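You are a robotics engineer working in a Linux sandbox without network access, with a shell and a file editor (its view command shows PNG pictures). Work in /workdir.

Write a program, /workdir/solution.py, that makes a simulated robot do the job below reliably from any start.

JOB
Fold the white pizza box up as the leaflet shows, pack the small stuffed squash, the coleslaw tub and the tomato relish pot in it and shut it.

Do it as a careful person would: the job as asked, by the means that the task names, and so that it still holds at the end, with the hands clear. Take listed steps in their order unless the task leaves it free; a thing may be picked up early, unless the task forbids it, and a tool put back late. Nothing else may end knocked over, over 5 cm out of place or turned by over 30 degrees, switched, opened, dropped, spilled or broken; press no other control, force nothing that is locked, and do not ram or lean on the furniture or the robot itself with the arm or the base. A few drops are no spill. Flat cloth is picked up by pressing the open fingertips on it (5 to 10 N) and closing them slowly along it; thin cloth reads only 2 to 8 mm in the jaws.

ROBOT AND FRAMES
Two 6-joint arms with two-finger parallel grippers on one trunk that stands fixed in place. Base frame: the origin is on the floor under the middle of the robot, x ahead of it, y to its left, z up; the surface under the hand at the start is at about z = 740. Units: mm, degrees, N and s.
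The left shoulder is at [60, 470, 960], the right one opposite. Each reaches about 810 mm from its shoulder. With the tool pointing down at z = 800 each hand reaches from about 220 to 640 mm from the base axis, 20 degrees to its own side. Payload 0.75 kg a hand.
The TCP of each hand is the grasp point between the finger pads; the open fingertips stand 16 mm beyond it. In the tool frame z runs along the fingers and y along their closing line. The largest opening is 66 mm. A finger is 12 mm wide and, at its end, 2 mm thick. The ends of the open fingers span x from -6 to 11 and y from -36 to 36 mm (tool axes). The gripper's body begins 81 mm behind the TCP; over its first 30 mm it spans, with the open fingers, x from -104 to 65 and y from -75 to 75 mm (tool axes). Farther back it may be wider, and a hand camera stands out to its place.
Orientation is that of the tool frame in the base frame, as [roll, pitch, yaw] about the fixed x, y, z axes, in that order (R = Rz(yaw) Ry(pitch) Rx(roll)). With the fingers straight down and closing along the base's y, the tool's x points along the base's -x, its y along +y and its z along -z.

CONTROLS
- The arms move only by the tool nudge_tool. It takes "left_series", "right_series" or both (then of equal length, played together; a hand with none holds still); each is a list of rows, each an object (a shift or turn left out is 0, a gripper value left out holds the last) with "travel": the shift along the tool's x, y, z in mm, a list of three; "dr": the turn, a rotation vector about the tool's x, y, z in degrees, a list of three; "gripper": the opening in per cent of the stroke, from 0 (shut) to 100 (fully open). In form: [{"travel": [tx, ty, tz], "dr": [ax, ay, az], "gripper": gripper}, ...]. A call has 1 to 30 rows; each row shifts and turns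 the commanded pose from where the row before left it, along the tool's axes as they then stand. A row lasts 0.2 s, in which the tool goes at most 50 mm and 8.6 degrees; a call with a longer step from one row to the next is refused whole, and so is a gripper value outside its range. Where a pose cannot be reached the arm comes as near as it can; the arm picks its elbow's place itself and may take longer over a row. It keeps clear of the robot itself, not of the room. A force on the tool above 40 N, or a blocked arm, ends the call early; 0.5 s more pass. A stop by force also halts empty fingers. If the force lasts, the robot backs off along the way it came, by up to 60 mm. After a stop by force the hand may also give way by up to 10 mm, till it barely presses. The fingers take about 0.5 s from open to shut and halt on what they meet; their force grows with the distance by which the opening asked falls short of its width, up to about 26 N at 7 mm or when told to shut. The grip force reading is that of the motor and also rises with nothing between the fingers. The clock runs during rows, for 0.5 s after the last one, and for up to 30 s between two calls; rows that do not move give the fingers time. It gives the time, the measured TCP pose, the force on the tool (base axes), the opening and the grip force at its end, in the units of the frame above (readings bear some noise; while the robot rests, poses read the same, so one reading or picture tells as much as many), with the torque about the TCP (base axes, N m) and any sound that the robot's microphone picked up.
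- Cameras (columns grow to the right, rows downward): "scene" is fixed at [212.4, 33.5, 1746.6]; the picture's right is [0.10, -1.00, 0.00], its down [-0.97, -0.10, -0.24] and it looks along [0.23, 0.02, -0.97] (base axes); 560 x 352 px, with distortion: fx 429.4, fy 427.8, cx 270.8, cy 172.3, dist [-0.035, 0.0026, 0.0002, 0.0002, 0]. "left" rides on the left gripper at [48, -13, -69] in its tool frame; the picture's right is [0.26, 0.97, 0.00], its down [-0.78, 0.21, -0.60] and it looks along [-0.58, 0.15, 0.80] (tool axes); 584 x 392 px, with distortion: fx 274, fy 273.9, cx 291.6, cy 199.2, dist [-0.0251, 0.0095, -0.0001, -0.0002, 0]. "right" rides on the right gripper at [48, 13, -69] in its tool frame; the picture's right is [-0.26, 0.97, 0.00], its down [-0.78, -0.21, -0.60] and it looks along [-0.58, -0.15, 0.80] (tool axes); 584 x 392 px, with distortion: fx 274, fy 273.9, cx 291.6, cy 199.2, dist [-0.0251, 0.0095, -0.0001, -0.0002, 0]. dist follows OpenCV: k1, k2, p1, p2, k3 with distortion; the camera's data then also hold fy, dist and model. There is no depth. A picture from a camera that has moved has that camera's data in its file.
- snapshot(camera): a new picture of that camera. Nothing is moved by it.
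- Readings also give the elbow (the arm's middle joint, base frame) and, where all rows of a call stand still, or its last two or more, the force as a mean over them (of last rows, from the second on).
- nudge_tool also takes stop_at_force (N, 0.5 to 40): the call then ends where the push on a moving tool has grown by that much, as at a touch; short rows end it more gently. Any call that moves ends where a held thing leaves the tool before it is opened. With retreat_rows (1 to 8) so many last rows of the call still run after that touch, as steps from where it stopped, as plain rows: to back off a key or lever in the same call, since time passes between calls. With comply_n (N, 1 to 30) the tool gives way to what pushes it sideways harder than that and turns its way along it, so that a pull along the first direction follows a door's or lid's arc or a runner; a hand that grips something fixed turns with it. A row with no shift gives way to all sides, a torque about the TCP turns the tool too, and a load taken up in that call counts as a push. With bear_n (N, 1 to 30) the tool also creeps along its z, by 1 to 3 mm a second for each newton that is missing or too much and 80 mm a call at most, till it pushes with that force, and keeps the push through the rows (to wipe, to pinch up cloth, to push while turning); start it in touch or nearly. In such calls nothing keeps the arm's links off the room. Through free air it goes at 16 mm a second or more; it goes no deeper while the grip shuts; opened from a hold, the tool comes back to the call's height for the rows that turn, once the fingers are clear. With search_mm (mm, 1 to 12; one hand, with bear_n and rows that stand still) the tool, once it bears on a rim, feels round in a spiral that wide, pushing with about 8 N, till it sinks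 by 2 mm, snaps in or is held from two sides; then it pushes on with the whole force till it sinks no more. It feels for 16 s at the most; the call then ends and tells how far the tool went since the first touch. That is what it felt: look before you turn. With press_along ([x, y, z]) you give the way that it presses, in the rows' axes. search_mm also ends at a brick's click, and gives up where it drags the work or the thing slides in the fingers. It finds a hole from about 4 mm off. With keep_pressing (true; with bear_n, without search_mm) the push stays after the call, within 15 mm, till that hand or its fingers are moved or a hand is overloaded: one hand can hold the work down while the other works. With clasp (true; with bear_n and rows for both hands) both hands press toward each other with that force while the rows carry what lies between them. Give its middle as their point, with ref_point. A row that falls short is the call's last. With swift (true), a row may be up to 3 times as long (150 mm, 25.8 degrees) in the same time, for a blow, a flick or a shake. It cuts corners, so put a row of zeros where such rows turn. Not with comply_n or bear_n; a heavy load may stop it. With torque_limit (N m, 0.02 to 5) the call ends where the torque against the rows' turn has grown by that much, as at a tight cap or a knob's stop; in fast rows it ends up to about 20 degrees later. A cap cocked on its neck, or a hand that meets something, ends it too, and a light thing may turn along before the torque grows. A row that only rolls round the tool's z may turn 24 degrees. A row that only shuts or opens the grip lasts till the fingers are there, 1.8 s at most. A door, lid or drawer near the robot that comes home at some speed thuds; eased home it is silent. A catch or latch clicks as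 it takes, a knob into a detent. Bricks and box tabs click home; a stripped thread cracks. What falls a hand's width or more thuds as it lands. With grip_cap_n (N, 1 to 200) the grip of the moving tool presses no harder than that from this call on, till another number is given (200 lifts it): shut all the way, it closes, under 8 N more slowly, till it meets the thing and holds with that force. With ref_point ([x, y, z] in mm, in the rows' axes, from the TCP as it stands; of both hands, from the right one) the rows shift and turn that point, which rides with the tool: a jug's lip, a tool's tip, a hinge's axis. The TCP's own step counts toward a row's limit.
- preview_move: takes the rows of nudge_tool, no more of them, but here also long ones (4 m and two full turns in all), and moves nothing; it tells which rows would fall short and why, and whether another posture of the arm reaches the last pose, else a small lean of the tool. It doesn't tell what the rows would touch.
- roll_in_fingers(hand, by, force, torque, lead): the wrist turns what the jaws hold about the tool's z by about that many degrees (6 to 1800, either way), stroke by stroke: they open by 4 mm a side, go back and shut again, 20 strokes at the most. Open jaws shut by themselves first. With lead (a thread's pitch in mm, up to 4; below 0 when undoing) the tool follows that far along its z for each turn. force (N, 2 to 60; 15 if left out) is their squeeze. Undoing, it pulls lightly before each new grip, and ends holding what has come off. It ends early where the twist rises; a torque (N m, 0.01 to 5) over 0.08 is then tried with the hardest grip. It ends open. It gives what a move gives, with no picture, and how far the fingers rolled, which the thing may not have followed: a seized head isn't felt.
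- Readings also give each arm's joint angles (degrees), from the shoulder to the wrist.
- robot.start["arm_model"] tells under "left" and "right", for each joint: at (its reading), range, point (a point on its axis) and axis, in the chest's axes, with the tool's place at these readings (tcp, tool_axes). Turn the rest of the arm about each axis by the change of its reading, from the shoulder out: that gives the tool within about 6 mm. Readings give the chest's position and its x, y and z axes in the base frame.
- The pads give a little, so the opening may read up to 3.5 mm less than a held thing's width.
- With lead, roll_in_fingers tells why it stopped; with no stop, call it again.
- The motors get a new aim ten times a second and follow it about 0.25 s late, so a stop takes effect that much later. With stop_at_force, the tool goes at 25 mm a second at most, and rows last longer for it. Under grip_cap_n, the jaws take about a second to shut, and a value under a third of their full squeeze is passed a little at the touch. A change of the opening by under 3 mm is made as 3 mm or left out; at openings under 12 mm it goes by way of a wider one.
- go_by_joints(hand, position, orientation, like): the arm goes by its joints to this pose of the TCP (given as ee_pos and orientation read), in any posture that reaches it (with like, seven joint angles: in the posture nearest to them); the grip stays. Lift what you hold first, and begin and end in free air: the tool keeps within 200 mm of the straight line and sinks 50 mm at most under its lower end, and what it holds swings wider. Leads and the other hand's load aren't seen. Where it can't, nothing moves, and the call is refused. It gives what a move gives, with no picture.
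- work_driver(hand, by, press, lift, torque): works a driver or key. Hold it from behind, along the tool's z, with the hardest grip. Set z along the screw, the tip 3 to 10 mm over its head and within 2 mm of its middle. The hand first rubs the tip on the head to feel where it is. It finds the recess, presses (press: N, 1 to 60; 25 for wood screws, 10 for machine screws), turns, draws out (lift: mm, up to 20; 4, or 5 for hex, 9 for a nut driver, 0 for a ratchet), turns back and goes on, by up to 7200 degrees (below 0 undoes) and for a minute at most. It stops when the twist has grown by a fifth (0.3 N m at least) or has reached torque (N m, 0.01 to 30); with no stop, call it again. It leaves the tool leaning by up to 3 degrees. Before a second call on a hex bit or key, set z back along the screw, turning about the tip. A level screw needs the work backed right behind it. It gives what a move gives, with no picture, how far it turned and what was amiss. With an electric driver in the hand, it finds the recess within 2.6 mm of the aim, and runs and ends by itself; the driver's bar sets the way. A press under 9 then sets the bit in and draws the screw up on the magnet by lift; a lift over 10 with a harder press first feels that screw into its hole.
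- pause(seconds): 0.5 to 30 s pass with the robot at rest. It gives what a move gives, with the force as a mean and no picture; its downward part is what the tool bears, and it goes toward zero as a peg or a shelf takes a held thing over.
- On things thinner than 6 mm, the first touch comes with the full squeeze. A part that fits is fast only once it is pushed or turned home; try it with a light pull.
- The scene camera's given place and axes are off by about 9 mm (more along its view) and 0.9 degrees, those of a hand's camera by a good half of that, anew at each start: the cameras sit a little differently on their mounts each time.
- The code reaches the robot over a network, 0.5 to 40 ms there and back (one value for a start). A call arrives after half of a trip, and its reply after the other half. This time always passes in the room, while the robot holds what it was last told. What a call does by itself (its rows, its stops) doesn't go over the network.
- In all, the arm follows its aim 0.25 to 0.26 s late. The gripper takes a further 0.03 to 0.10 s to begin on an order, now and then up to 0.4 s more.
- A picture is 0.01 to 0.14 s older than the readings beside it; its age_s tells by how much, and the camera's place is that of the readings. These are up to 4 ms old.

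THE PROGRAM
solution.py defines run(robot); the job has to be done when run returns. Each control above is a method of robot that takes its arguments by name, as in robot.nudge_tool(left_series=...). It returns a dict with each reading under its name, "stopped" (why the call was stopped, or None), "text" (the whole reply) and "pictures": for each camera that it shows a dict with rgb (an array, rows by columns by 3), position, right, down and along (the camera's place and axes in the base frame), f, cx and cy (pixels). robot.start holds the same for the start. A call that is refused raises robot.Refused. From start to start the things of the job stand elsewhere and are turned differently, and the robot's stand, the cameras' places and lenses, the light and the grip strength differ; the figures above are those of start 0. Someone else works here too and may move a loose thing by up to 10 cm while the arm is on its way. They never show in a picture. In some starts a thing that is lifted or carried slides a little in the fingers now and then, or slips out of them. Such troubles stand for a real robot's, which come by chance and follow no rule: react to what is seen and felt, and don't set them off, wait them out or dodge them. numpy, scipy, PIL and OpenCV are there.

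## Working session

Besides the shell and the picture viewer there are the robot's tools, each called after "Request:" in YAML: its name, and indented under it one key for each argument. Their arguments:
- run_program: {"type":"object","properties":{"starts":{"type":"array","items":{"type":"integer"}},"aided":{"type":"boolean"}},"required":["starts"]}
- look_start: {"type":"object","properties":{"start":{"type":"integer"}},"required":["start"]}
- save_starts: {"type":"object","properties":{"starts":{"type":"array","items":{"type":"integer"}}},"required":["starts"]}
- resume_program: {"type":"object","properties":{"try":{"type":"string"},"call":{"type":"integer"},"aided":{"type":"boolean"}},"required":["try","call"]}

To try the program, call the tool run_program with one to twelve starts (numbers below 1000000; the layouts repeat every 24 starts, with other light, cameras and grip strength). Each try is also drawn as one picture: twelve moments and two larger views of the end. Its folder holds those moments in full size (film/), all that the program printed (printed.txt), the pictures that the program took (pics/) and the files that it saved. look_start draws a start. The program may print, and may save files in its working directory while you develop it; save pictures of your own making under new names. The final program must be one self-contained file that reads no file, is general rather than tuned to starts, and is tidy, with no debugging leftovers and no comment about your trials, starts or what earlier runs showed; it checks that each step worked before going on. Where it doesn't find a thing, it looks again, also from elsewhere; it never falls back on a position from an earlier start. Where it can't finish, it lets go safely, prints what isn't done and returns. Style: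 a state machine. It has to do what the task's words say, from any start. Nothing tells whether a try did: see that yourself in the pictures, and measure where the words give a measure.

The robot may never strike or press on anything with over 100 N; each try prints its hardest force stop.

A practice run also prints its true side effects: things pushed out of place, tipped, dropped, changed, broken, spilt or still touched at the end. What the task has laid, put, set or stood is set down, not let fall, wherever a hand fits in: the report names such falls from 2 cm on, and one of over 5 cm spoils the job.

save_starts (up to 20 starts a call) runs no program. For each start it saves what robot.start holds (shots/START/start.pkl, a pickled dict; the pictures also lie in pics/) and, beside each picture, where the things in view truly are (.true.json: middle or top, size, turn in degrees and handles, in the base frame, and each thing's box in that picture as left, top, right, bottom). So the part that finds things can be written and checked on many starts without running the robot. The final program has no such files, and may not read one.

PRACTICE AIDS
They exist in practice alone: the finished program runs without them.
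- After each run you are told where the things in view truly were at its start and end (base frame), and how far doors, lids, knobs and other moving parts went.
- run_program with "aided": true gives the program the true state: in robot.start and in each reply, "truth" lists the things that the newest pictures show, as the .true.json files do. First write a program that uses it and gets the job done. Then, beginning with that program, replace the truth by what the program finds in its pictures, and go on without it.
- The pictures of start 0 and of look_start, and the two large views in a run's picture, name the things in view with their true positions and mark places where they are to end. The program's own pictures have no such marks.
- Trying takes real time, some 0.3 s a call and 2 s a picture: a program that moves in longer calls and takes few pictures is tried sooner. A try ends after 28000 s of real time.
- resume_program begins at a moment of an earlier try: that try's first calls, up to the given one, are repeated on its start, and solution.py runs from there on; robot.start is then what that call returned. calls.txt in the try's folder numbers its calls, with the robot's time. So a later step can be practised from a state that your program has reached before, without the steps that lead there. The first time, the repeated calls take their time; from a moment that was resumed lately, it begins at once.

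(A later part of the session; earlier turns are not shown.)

View /workdir/v/m.png

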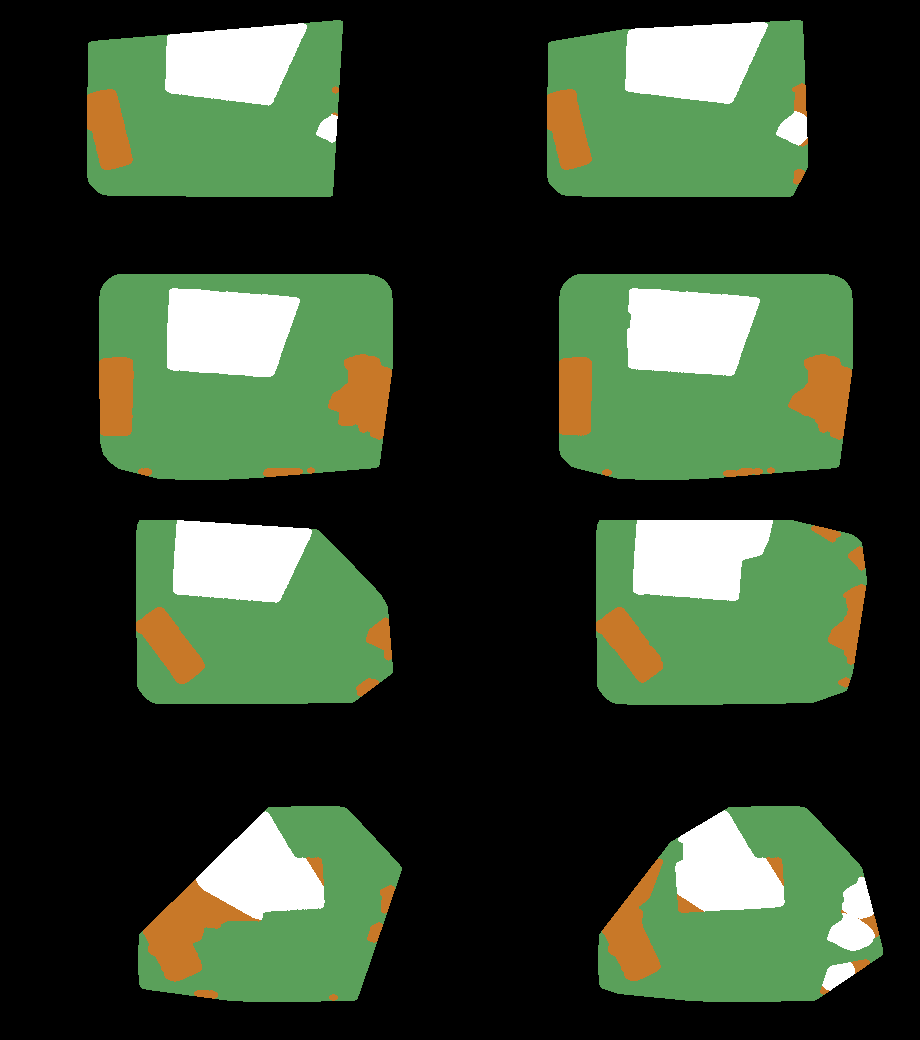

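```bash
cd /workdir; ls; cat build.sh; wc -l src/*.py dev/*.py
```

```text
build.sh
dev
last.sh
mk.sh
mont.py
pics
runs
shots
solution.py
src
start0
v
#!/bin/bash
# build.sh [dev file]: core.py = library for offline tests; solution.py = library (+ dev hook)
cd /workdir; cat src/*.py > dev/core.py; cat src/*.py ${1:+dev/$1.py} > solution.py
    90 src/a_geom.py
   277 src/b_arm.py
   172 src/c_card.py
   261 src/d_see.py
   104 src/e_room.py
   904 dev/core.py
    18 dev/dry.py
    15 dev/e1.py
    28 dev/e10.py
    27 dev/e11.py
    25 dev/e12.py
    24 dev/e13.py
    22 dev/e14.py
    17 dev/e15.py
    26 dev/e16.py
     5 dev/e17.py
    12 dev/e18.py
     3 dev/e19.py
    19 dev/e2.py
     7 dev/e20.py
     5 dev/e21.py
     6 dev/e22.py
     4 dev/e23.py
     8 dev/e24.py
     7 dev/e25.py
     8 dev/e26.py
     7 dev/e27.py
    38 dev/e28.py
    19 dev/e29.py
    15 dev/e3.py
     9 dev/e30.py
    10 dev/e31.py
    22 dev/e32.py
    29 dev/e33.py
    29 dev/e34.py
     8 dev/e35.py
     5 dev/e36.py
     7 dev/e37.py
     6 dev/e38.py
     5 dev/e39.py
    28 dev/e4.py
     8 dev/e40.py
     3 dev/e41.py
     2 dev/e42.py
     4 dev/e43.py
     3 dev/e44.py
     3 dev/e45.py
     5 dev/e46.py
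     2 dev/e47.py
    42 dev/e5.py
    28 dev/e6.py
    29 dev/e7.py
    40 dev/e8.py
    22 dev/e9.py
    28 dev/fing.py
    47 dev/fing2.py
    70 dev/flat.py
    21 dev/fr.py
    24 dev/g1.py
    14 dev/g2.py
    30 dev/ik.py
    20 dev/kfit.py
     8 dev/kfit2.py
    20 dev/kfit3.py
    27 dev/kin.py
    21 dev/lag.py
    39 dev/lib0.py
    58 dev/lib1.py
   110 dev/lib2.py
   119 dev/lib4.py
   132 dev/lib5.py
    66 dev/p3.py
    68 dev/p4.py
    79 dev/p5.py
    42 dev/p6.py
    65 dev/p7.py
    57 dev/p8.py
   113 dev/p9.py
    14 dev/q2.py
    19 dev/rect.py
    38 dev/refine.py
    11 dev/stiff.py
    25 dev/t1.py
    16 dev/t2.py
    14 dev/t3.py
    21 dev/t4.py
    16 dev/tab.py
  3974 total
```

```bash
cd /workdir; cat src/a_geom.py src/b_arm.py
```

```text
"""Fold the pizza box, pack the food into it and shut it.

The box is followed with a hinged model that is fitted to the edges in the pictures.
The right hand folds, the left hand packs, and both tuck the lid's wings in.
Lengths are in mm, angles in degrees and forces in N.
"""
import copy
import itertools
from typing import NamedTuple

import cv2
import numpy as np
from scipy.optimize import least_squares
from scipy.spatial.transform import Rotation

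X, Y, Z = np.eye(3)
NOWHERE = np.zeros(3)
TABLE = 740.0


class Setback(Exception):
    """A step could not be carried out; it may be tried again."""


# ---------------------------------------------------------------- geometry

def sind(a):
    return np.sin(np.radians(a))


def cosd(a):
    return np.cos(np.radians(a))


def atand(y, x):
    return np.degrees(np.arctan2(y, x))


def vec(*values):
    return np.array(values, float)


def norm(v):
    return np.linalg.norm(v, axis=-1)


def unit(v):
    return np.asarray(v, float) / norm(v)[..., None]


def wrap(a):
    return (a + 180) % 360 - 180


def turn(rotvec):
    return Rotation.from_rotvec(np.array(rotvec, float), degrees=True).as_matrix()


def rotvec(matrix):
    return Rotation.from_matrix(matrix).as_rotvec(degrees=True)


def about(axis, angle):
    """Rotation about the x, y or z axis (0, 1, 2) by an angle or an array of angles."""
    c, s = cosd(angle), sind(angle)
    i, j = (axis + 1) % 3, (axis + 2) % 3
    matrix = np.zeros(np.shape(c) + (3, 3))
    matrix[..., axis, axis] = 1
    matrix[..., i, i] = matrix[..., j, j] = c
    matrix[..., j, i], matrix[..., i, j] = s, -s
    return matrix


def squared_up(matrix):
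    u, _, v = np.linalg.svd(matrix)
    return u @ v


def frame(along, closing):
    """Tool orientation with the fingers along one direction, closing along the other."""
    z = unit(along)
    y = unit(np.asarray(closing, float) - z * (z @ closing))
    return np.column_stack([np.cross(y, z), y, z])


def lean(heading, tilt):
    """Tool orientation with the camera facing a heading and the fingers tilted toward it."""
    ahead = vec(cosd(heading), sind(heading), 0)
    return frame(ahead * sind(tilt) - Z * cosd(tilt), np.cross(Z, ahead))


# ---------------------------------------------------------------- arms

OPEN = 66.0
UPPER_ARM, FOREARM, HAND_LENGTH, ELBOW_OFFSET = 305.94, 300.0, 200.0, 11.31
SHOULDER = {1: vec(60, -470, 960), -1: vec(60, 470, 960)}
JOINT_LOW = vec(-174, -103, 25, -174, 8, -174)
JOINT_HIGH = vec(174, 69, 176, 174, 125, 174)
BACKLASH = vec(.14, .66, .4, .1, .2, .15)
COMPLIANCE = vec(.8, .17, .3, .6, .25, 1.5)  # degrees per N m


def fingertip(finger, width):
    """End of a finger (+1 or -1 along the tool's y, 0 midway) in the tool frame."""
    return vec(3.1, finger * width / 2, 14.6)


def nominal_mount(side):
    """Place and axes (right, down, along) of a hand's camera in the tool frame."""
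    axes = np.array([[-.259 * side, .966, 0], [-.776, -.208 * side, -.596], [-.576, -.154 * side, .803]])
    return vec(48, 13 * side, -69), squared_up(axes.T)


class Way(NamedTuple):
    """A waypoint: where a fingertip is to be, and how the hand stands and pushes there."""
    point: np.ndarray
    axes: np.ndarray
    width: float = OPEN
    finger: int = 0
    push: np.ndarray = NOWHERE
    grip: float = None  # the opening to ask for, where it is less than the width held

    def tcp(self):
        return self.point - self.axes @ fingertip(self.finger, self.width)

    def shifted(self, by):
        return self._replace(point=self.point + by)

    def placed(self, box):
        """This waypoint of the box's frame in the room."""
        return self._replace(point=box.at(*self.point), axes=box.axes @ self.axes, push=box.axes @ self.push)


def forward(side, q):
    waist = about(2, side * q[0])
    elbow = SHOULDER[side] + UPPER_ARM * (waist @ about(1, q[1] + ELBOW_OFFSET))[:, 2]
    forearm = waist @ about(1, q[1] + q[2])
    axes = forearm @ about(2, side * q[3]) @ about(1, q[4]) @ about(2, side * q[5])
    return elbow + FOREARM * forearm[:, 2] + HAND_LENGTH * axes[:, 2], axes


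def inverse(side, tcp, axes):
    """Joint angles for a pose or an array of poses; out of reach, the elbow comes out straight."""
    wrist = tcp - HAND_LENGTH * axes[..., 2] - SHOULDER[side]
    waist = atand(wrist[..., 1], wrist[..., 0])
    c = np.clip((norm(wrist) ** 2 - UPPER_ARM ** 2 - FOREARM ** 2) / (2 * UPPER_ARM * FOREARM), -1, 1)
    bend = np.degrees(np.arccos(c))
    upper = atand(norm(wrist[..., :2]), wrist[..., 2]) - atand(FOREARM * sind(bend), UPPER_ARM + FOREARM * c)
    m = np.swapaxes(about(2, waist) @ about(1, upper + bend), -1, -2) @ axes
    return np.stack([side * waist, upper - ELBOW_OFFSET, bend + ELBOW_OFFSET,
                     side * atand(m[..., 1, 2], m[..., 0, 2]),
                     np.degrees(np.arccos(np.clip(m[..., 2, 2], -1, 1))),
                     side * atand(m[..., 2, 1], -m[..., 2, 0])], -1)


def sag(side, q, push):
    """How far the joints must be driven on for the fingertips to push with this force."""
    tcp = forward(side, q)[0]
    levers = np.array([forward(side, q + step)[0] - tcp for step in np.eye(6) * .01])
    return COMPLIANCE * (levers @ push) / 1000 / np.radians(.01)


class Aim(NamedTuple):
    """What a hand has been told."""
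    joints: np.ndarray
    sent: tuple
    width: float
    grip: float
    play: np.ndarray = np.zeros(6)
    sag: np.ndarray = np.zeros(6)
    push: np.ndarray = NOWHERE


class Hand:
    """One arm: its readings, its calibration and the rows that take it along waypoints."""

    def __init__(self, name, reading):
        self.name = name
        self.side = 1 if name == "right" else -1
        self.camera = nominal_mount(self.side)
        self.offsets, self.shift = np.zeros(6), NOWHERE
        self.rise, self.twist = 0, np.eye(3)  # what the last picture or touch adds to the calibration
        self.read(reading)
        self.restart()

    def read(self, reading):
        self.reading = (vec(*reading[self.name + "_ee_pos"]),
                        Rotation.from_euler("xyz", reading[self.name + "_orientation"], degrees=True).as_matrix())
        self.opening = reading[self.name + "_opening"]
        self.force = vec(*reading[self.name + "_contact_force"])
        self.joints = inverse(self.side, *self.reading)

    def restart(self):
        """After a stop the robot takes the measured pose as its command."""
        self.aim = Aim(self.joints, self.reading, self.opening, self.opening)
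        self.bias, self.bias_gain = np.zeros(6), np.ones(6)

    def pose(self, joints=None):
        tcp, axes = forward(self.side, (self.joints if joints is None else joints) + self.offsets)
        return tcp + self.shift + self.rise * Z, self.twist @ axes

    def solve(self, tcp, axes):
        return inverse(self.side, tcp - self.shift - self.rise * Z, self.twist.T @ axes) - self.offsets

    def tip(self, finger=0):
        tcp, axes = self.pose()
        return tcp + axes @ fingertip(finger, self.opening)

    def here(self):
        """The present aim as a waypoint."""
        tcp, axes = self.pose(self.aim.joints)
        return Way(tcp + axes @ fingertip(0, self.aim.width), axes, self.aim.width,
                   grip=self.aim.grip if self.aim.grip < self.aim.width - 3 else None)

    def learn_bias(self):
        """At rest in free air, what the joints fall short by is added to later commands."""
        if norm(self.force) < 9:
            taken_up = np.abs(self.aim.play) > .95 * BACKLASH
            self.bias = self.bias + taken_up * self.bias_gain * (self.aim.joints - self.joints)
            self.bias_gain = np.where(taken_up, .6, self.bias_gain)

    def settle(self, push):
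        """Take the pose that the hand has got to as its aim, and what it was told beyond that as this push."""
        self.aim = self.aim._replace(joints=self.joints, push=push, sag=sag(self.side, self.joints, push))
        self.bias = inverse(self.side, *self.aim.sent) - self.joints - self.aim.play - self.aim.sag

    def rows(self, ways, step, swing):
        """Rows for the waypoints, each with the aim that holds after it."""
        aim, due, rows = self.aim, self.aim.grip, []
        for way in ways:
            start, (tcp, axes) = aim, self.pose(aim.joints)
            spin, point = rotvec(axes.T @ way.axes), tcp + axes @ fingertip(way.finger, aim.width)
            loaded = np.any(way.push) or np.any(aim.push)
            count = max(norm(way.tcp() - tcp) / step, norm(spin) / swing, norm(way.push - aim.push) / 7,
                        abs(way.width - aim.width) / (11 if loaded else OPEN), 1)
            count = int(np.ceil(count - 1e-6))
            for u in np.arange(1, count + 1) / count:
                target = Way(point + u * (way.point - point), axes @ turn(spin * u),
                             start.width + u * (way.width - start.width), way.finger,
                             (1 - u) * start.push + u * way.push)
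                row, aim = self._row(aim, target)
                aim = self._with_grip(row, aim, due if way.grip is None else way.grip, 3)
                due = target.width if way.grip is None else way.grip
                rows.append((row, aim))
        row = {"travel": [0, 0, 0]}
        aim = self._with_grip(row, aim, due, 2)
        return rows + [(row, aim)] * ("gripper" in row)

    def _row(self, aim, way):
        """One row, with the joints' play and sag under the push added to the command."""
        q = self.solve(way.tcp(), way.axes)
        beyond = np.maximum(JOINT_LOW - q, q - JOINT_HIGH)
        if np.any((beyond > 0) & (beyond > np.maximum(JOINT_LOW - aim.joints, aim.joints - JOINT_HIGH) + .2)):
            raise Setback(f"the {self.name} arm does not reach there")
        give = sag(self.side, q, way.push) if np.any(way.push) else np.zeros(6)
        play = np.clip(aim.play + 1.5 * (q - aim.joints), -BACKLASH, BACKLASH)
        play = np.clip(play + 1.5 * (give - aim.sag), -BACKLASH, BACKLASH)
        tcp, axes = forward(self.side, q + give + play + self.bias)
        sent_tcp, sent_axes = aim.sent
        travel, spin = sent_axes.T @ (tcp - sent_tcp), rotvec(sent_axes.T @ axes)
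        excess = max(1, norm(spin) / 8.5, norm(travel) / 49)
        travel, spin = travel / excess, spin / excess
        sent = sent_tcp + sent_axes @ travel, sent_axes @ turn(spin)
        return {"travel": travel.tolist(), "dr": spin.tolist()}, Aim(q, sent, way.width, aim.grip, play, give, way.push)

    @staticmethod
    def _with_grip(row, aim, opening, least):
        opening = OPEN if opening > OPEN - 3.5 else max(opening, 0)
        if abs(opening - aim.grip) < least:
            return aim
        row["gripper"] = float(100 * opening / OPEN)
        return aim._replace(grip=opening)


class Body:
    """Both hands and the robot's calls."""

    def __init__(self, robot):
        self.robot = robot
        self.left, self.right = Hand("left", robot.start), Hand("right", robot.start)
        self.hands = {-1: self.left, 1: self.right}
        self.heard = ""

    def _take(self, reply):
        for hand in self.hands.values():
            hand.read(reply)
        self.heard += "".join(line for line in reply["text"].splitlines() if line.startswith("heard"))

    def wait(self, seconds):
        self._take(self.robot.pause(seconds=seconds))

    def picture(self, camera):
        return self.robot.snapshot(camera=camera)["pictures"][camera]

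    def go(self, paths, step=35, swing=8, free=False, **options):
        """Take each hand along its waypoints; tells whether the move ran to its end."""
        series = {hand: hand.rows(ways, step, swing) for hand, ways in paths.items()}
        length = max(map(len, series.values()))
        for rows in series.values():
            rows += [({"travel": [0, 0, 0]}, rows[-1][1])] * (length - len(rows))
        for first in range(0, length, 30):
            parts = {hand: rows[first:first + 30] for hand, rows in series.items()}
            reply = self.robot.nudge_tool(**{hand.name + "_series": [row for row, _ in rows]
                                             for hand, rows in parts.items()}, **options)
            self._take(reply)
            for hand, rows in parts.items():
                hand.aim = rows[-1][1]
            fell_short = "out of reach" in reply["text"]
            if reply["stopped"] or fell_short:
                for hand in parts:
                    hand.restart()
                if fell_short:
                    raise Setback("a move fell short")
                return False
        if free:
            for hand in series:
                hand.learn_bias()
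        return True

    def move(self, hand, ways, **options):
        return self.go({hand: ways}, **options)

    def bear(self, hand, ways, each=3, **options):
        """Waypoints under load, a few to a call, with the robot keeping up the downward push."""
        for first in range(0, len(ways), each):
            part = ways[first:first + each]
            press = -part[-1].push[2]
            keep = {"bear_n": float(press - 4), "press_along": (-part[len(part) // 2].axes[2]).tolist()}
            if not self.move(hand, part, swing=6, **(keep if press >= 18 and hand.aim.push[2] < -12 else {}), **options):
                return False
        return True

    def glide(self, hand, ways, **options):
        """A move through free air, which nothing should stop."""
        if not self.move(hand, ways, free=True, **options):
            raise Setback(f"the {hand.name} hand met something")

    def home_in(self, hand, ways, within=1.5):
        """Glide along the waypoints and take out what the hand then stands beside the last one."""
        self.glide(hand, ways)
        for _ in range(2):
            if norm((hand.pose()[0] - ways[-1].tcp()) * [1, 1, .5]) > within and norm(hand.force) < 9:
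                hand.bias = hand.bias + .8 * (hand.aim.joints - hand.joints)
                self.move(hand, ways[-1:])

    def route(self, hand, way, height):
        """Waypoints up to a height above the table, over by the joints, and down to the waypoint."""
        start = hand.here()
        ends = [w.shifted(Z * max(0, TABLE + height - w.point[2])) for w in (start, way)]
        first, last = (np.clip(hand.solve(w.tcp(), w.axes), JOINT_LOW + 1, JOINT_HIGH - 1) for w in ends)
        ways = []
        for u in np.linspace(0, 1, int(np.abs(last - first).max() / 20) + 2):
            tcp, axes = hand.pose(first + u * (last - first))
            point = tcp + axes @ fingertip(0, 0)
            point[2] = max(point[2], min(ends[0].point[2], ends[1].point[2]) - 5)
            ways.append(start._replace(point=point, axes=axes))
        return ways + [way]

    def travel(self, hand, way, height=80):
        self.glide(hand, self.route(hand, way, height), step=45)

    def park(self, hands, height):
        """Draw hands back in front of their shoulders, clear of the work and of the scene camera's view."""
        spots = {hand: Way(vec(330, -540 * hand.side, 990), lean(0, 0)) for hand in hands}
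        paths = {hand: self.route(hand, way, height) for hand, way in spots.items() if norm(hand.tip() - way.point) > 40}
        if paths and not self.go(paths, step=45, free=True):
            raise Setback("a hand met something")
```

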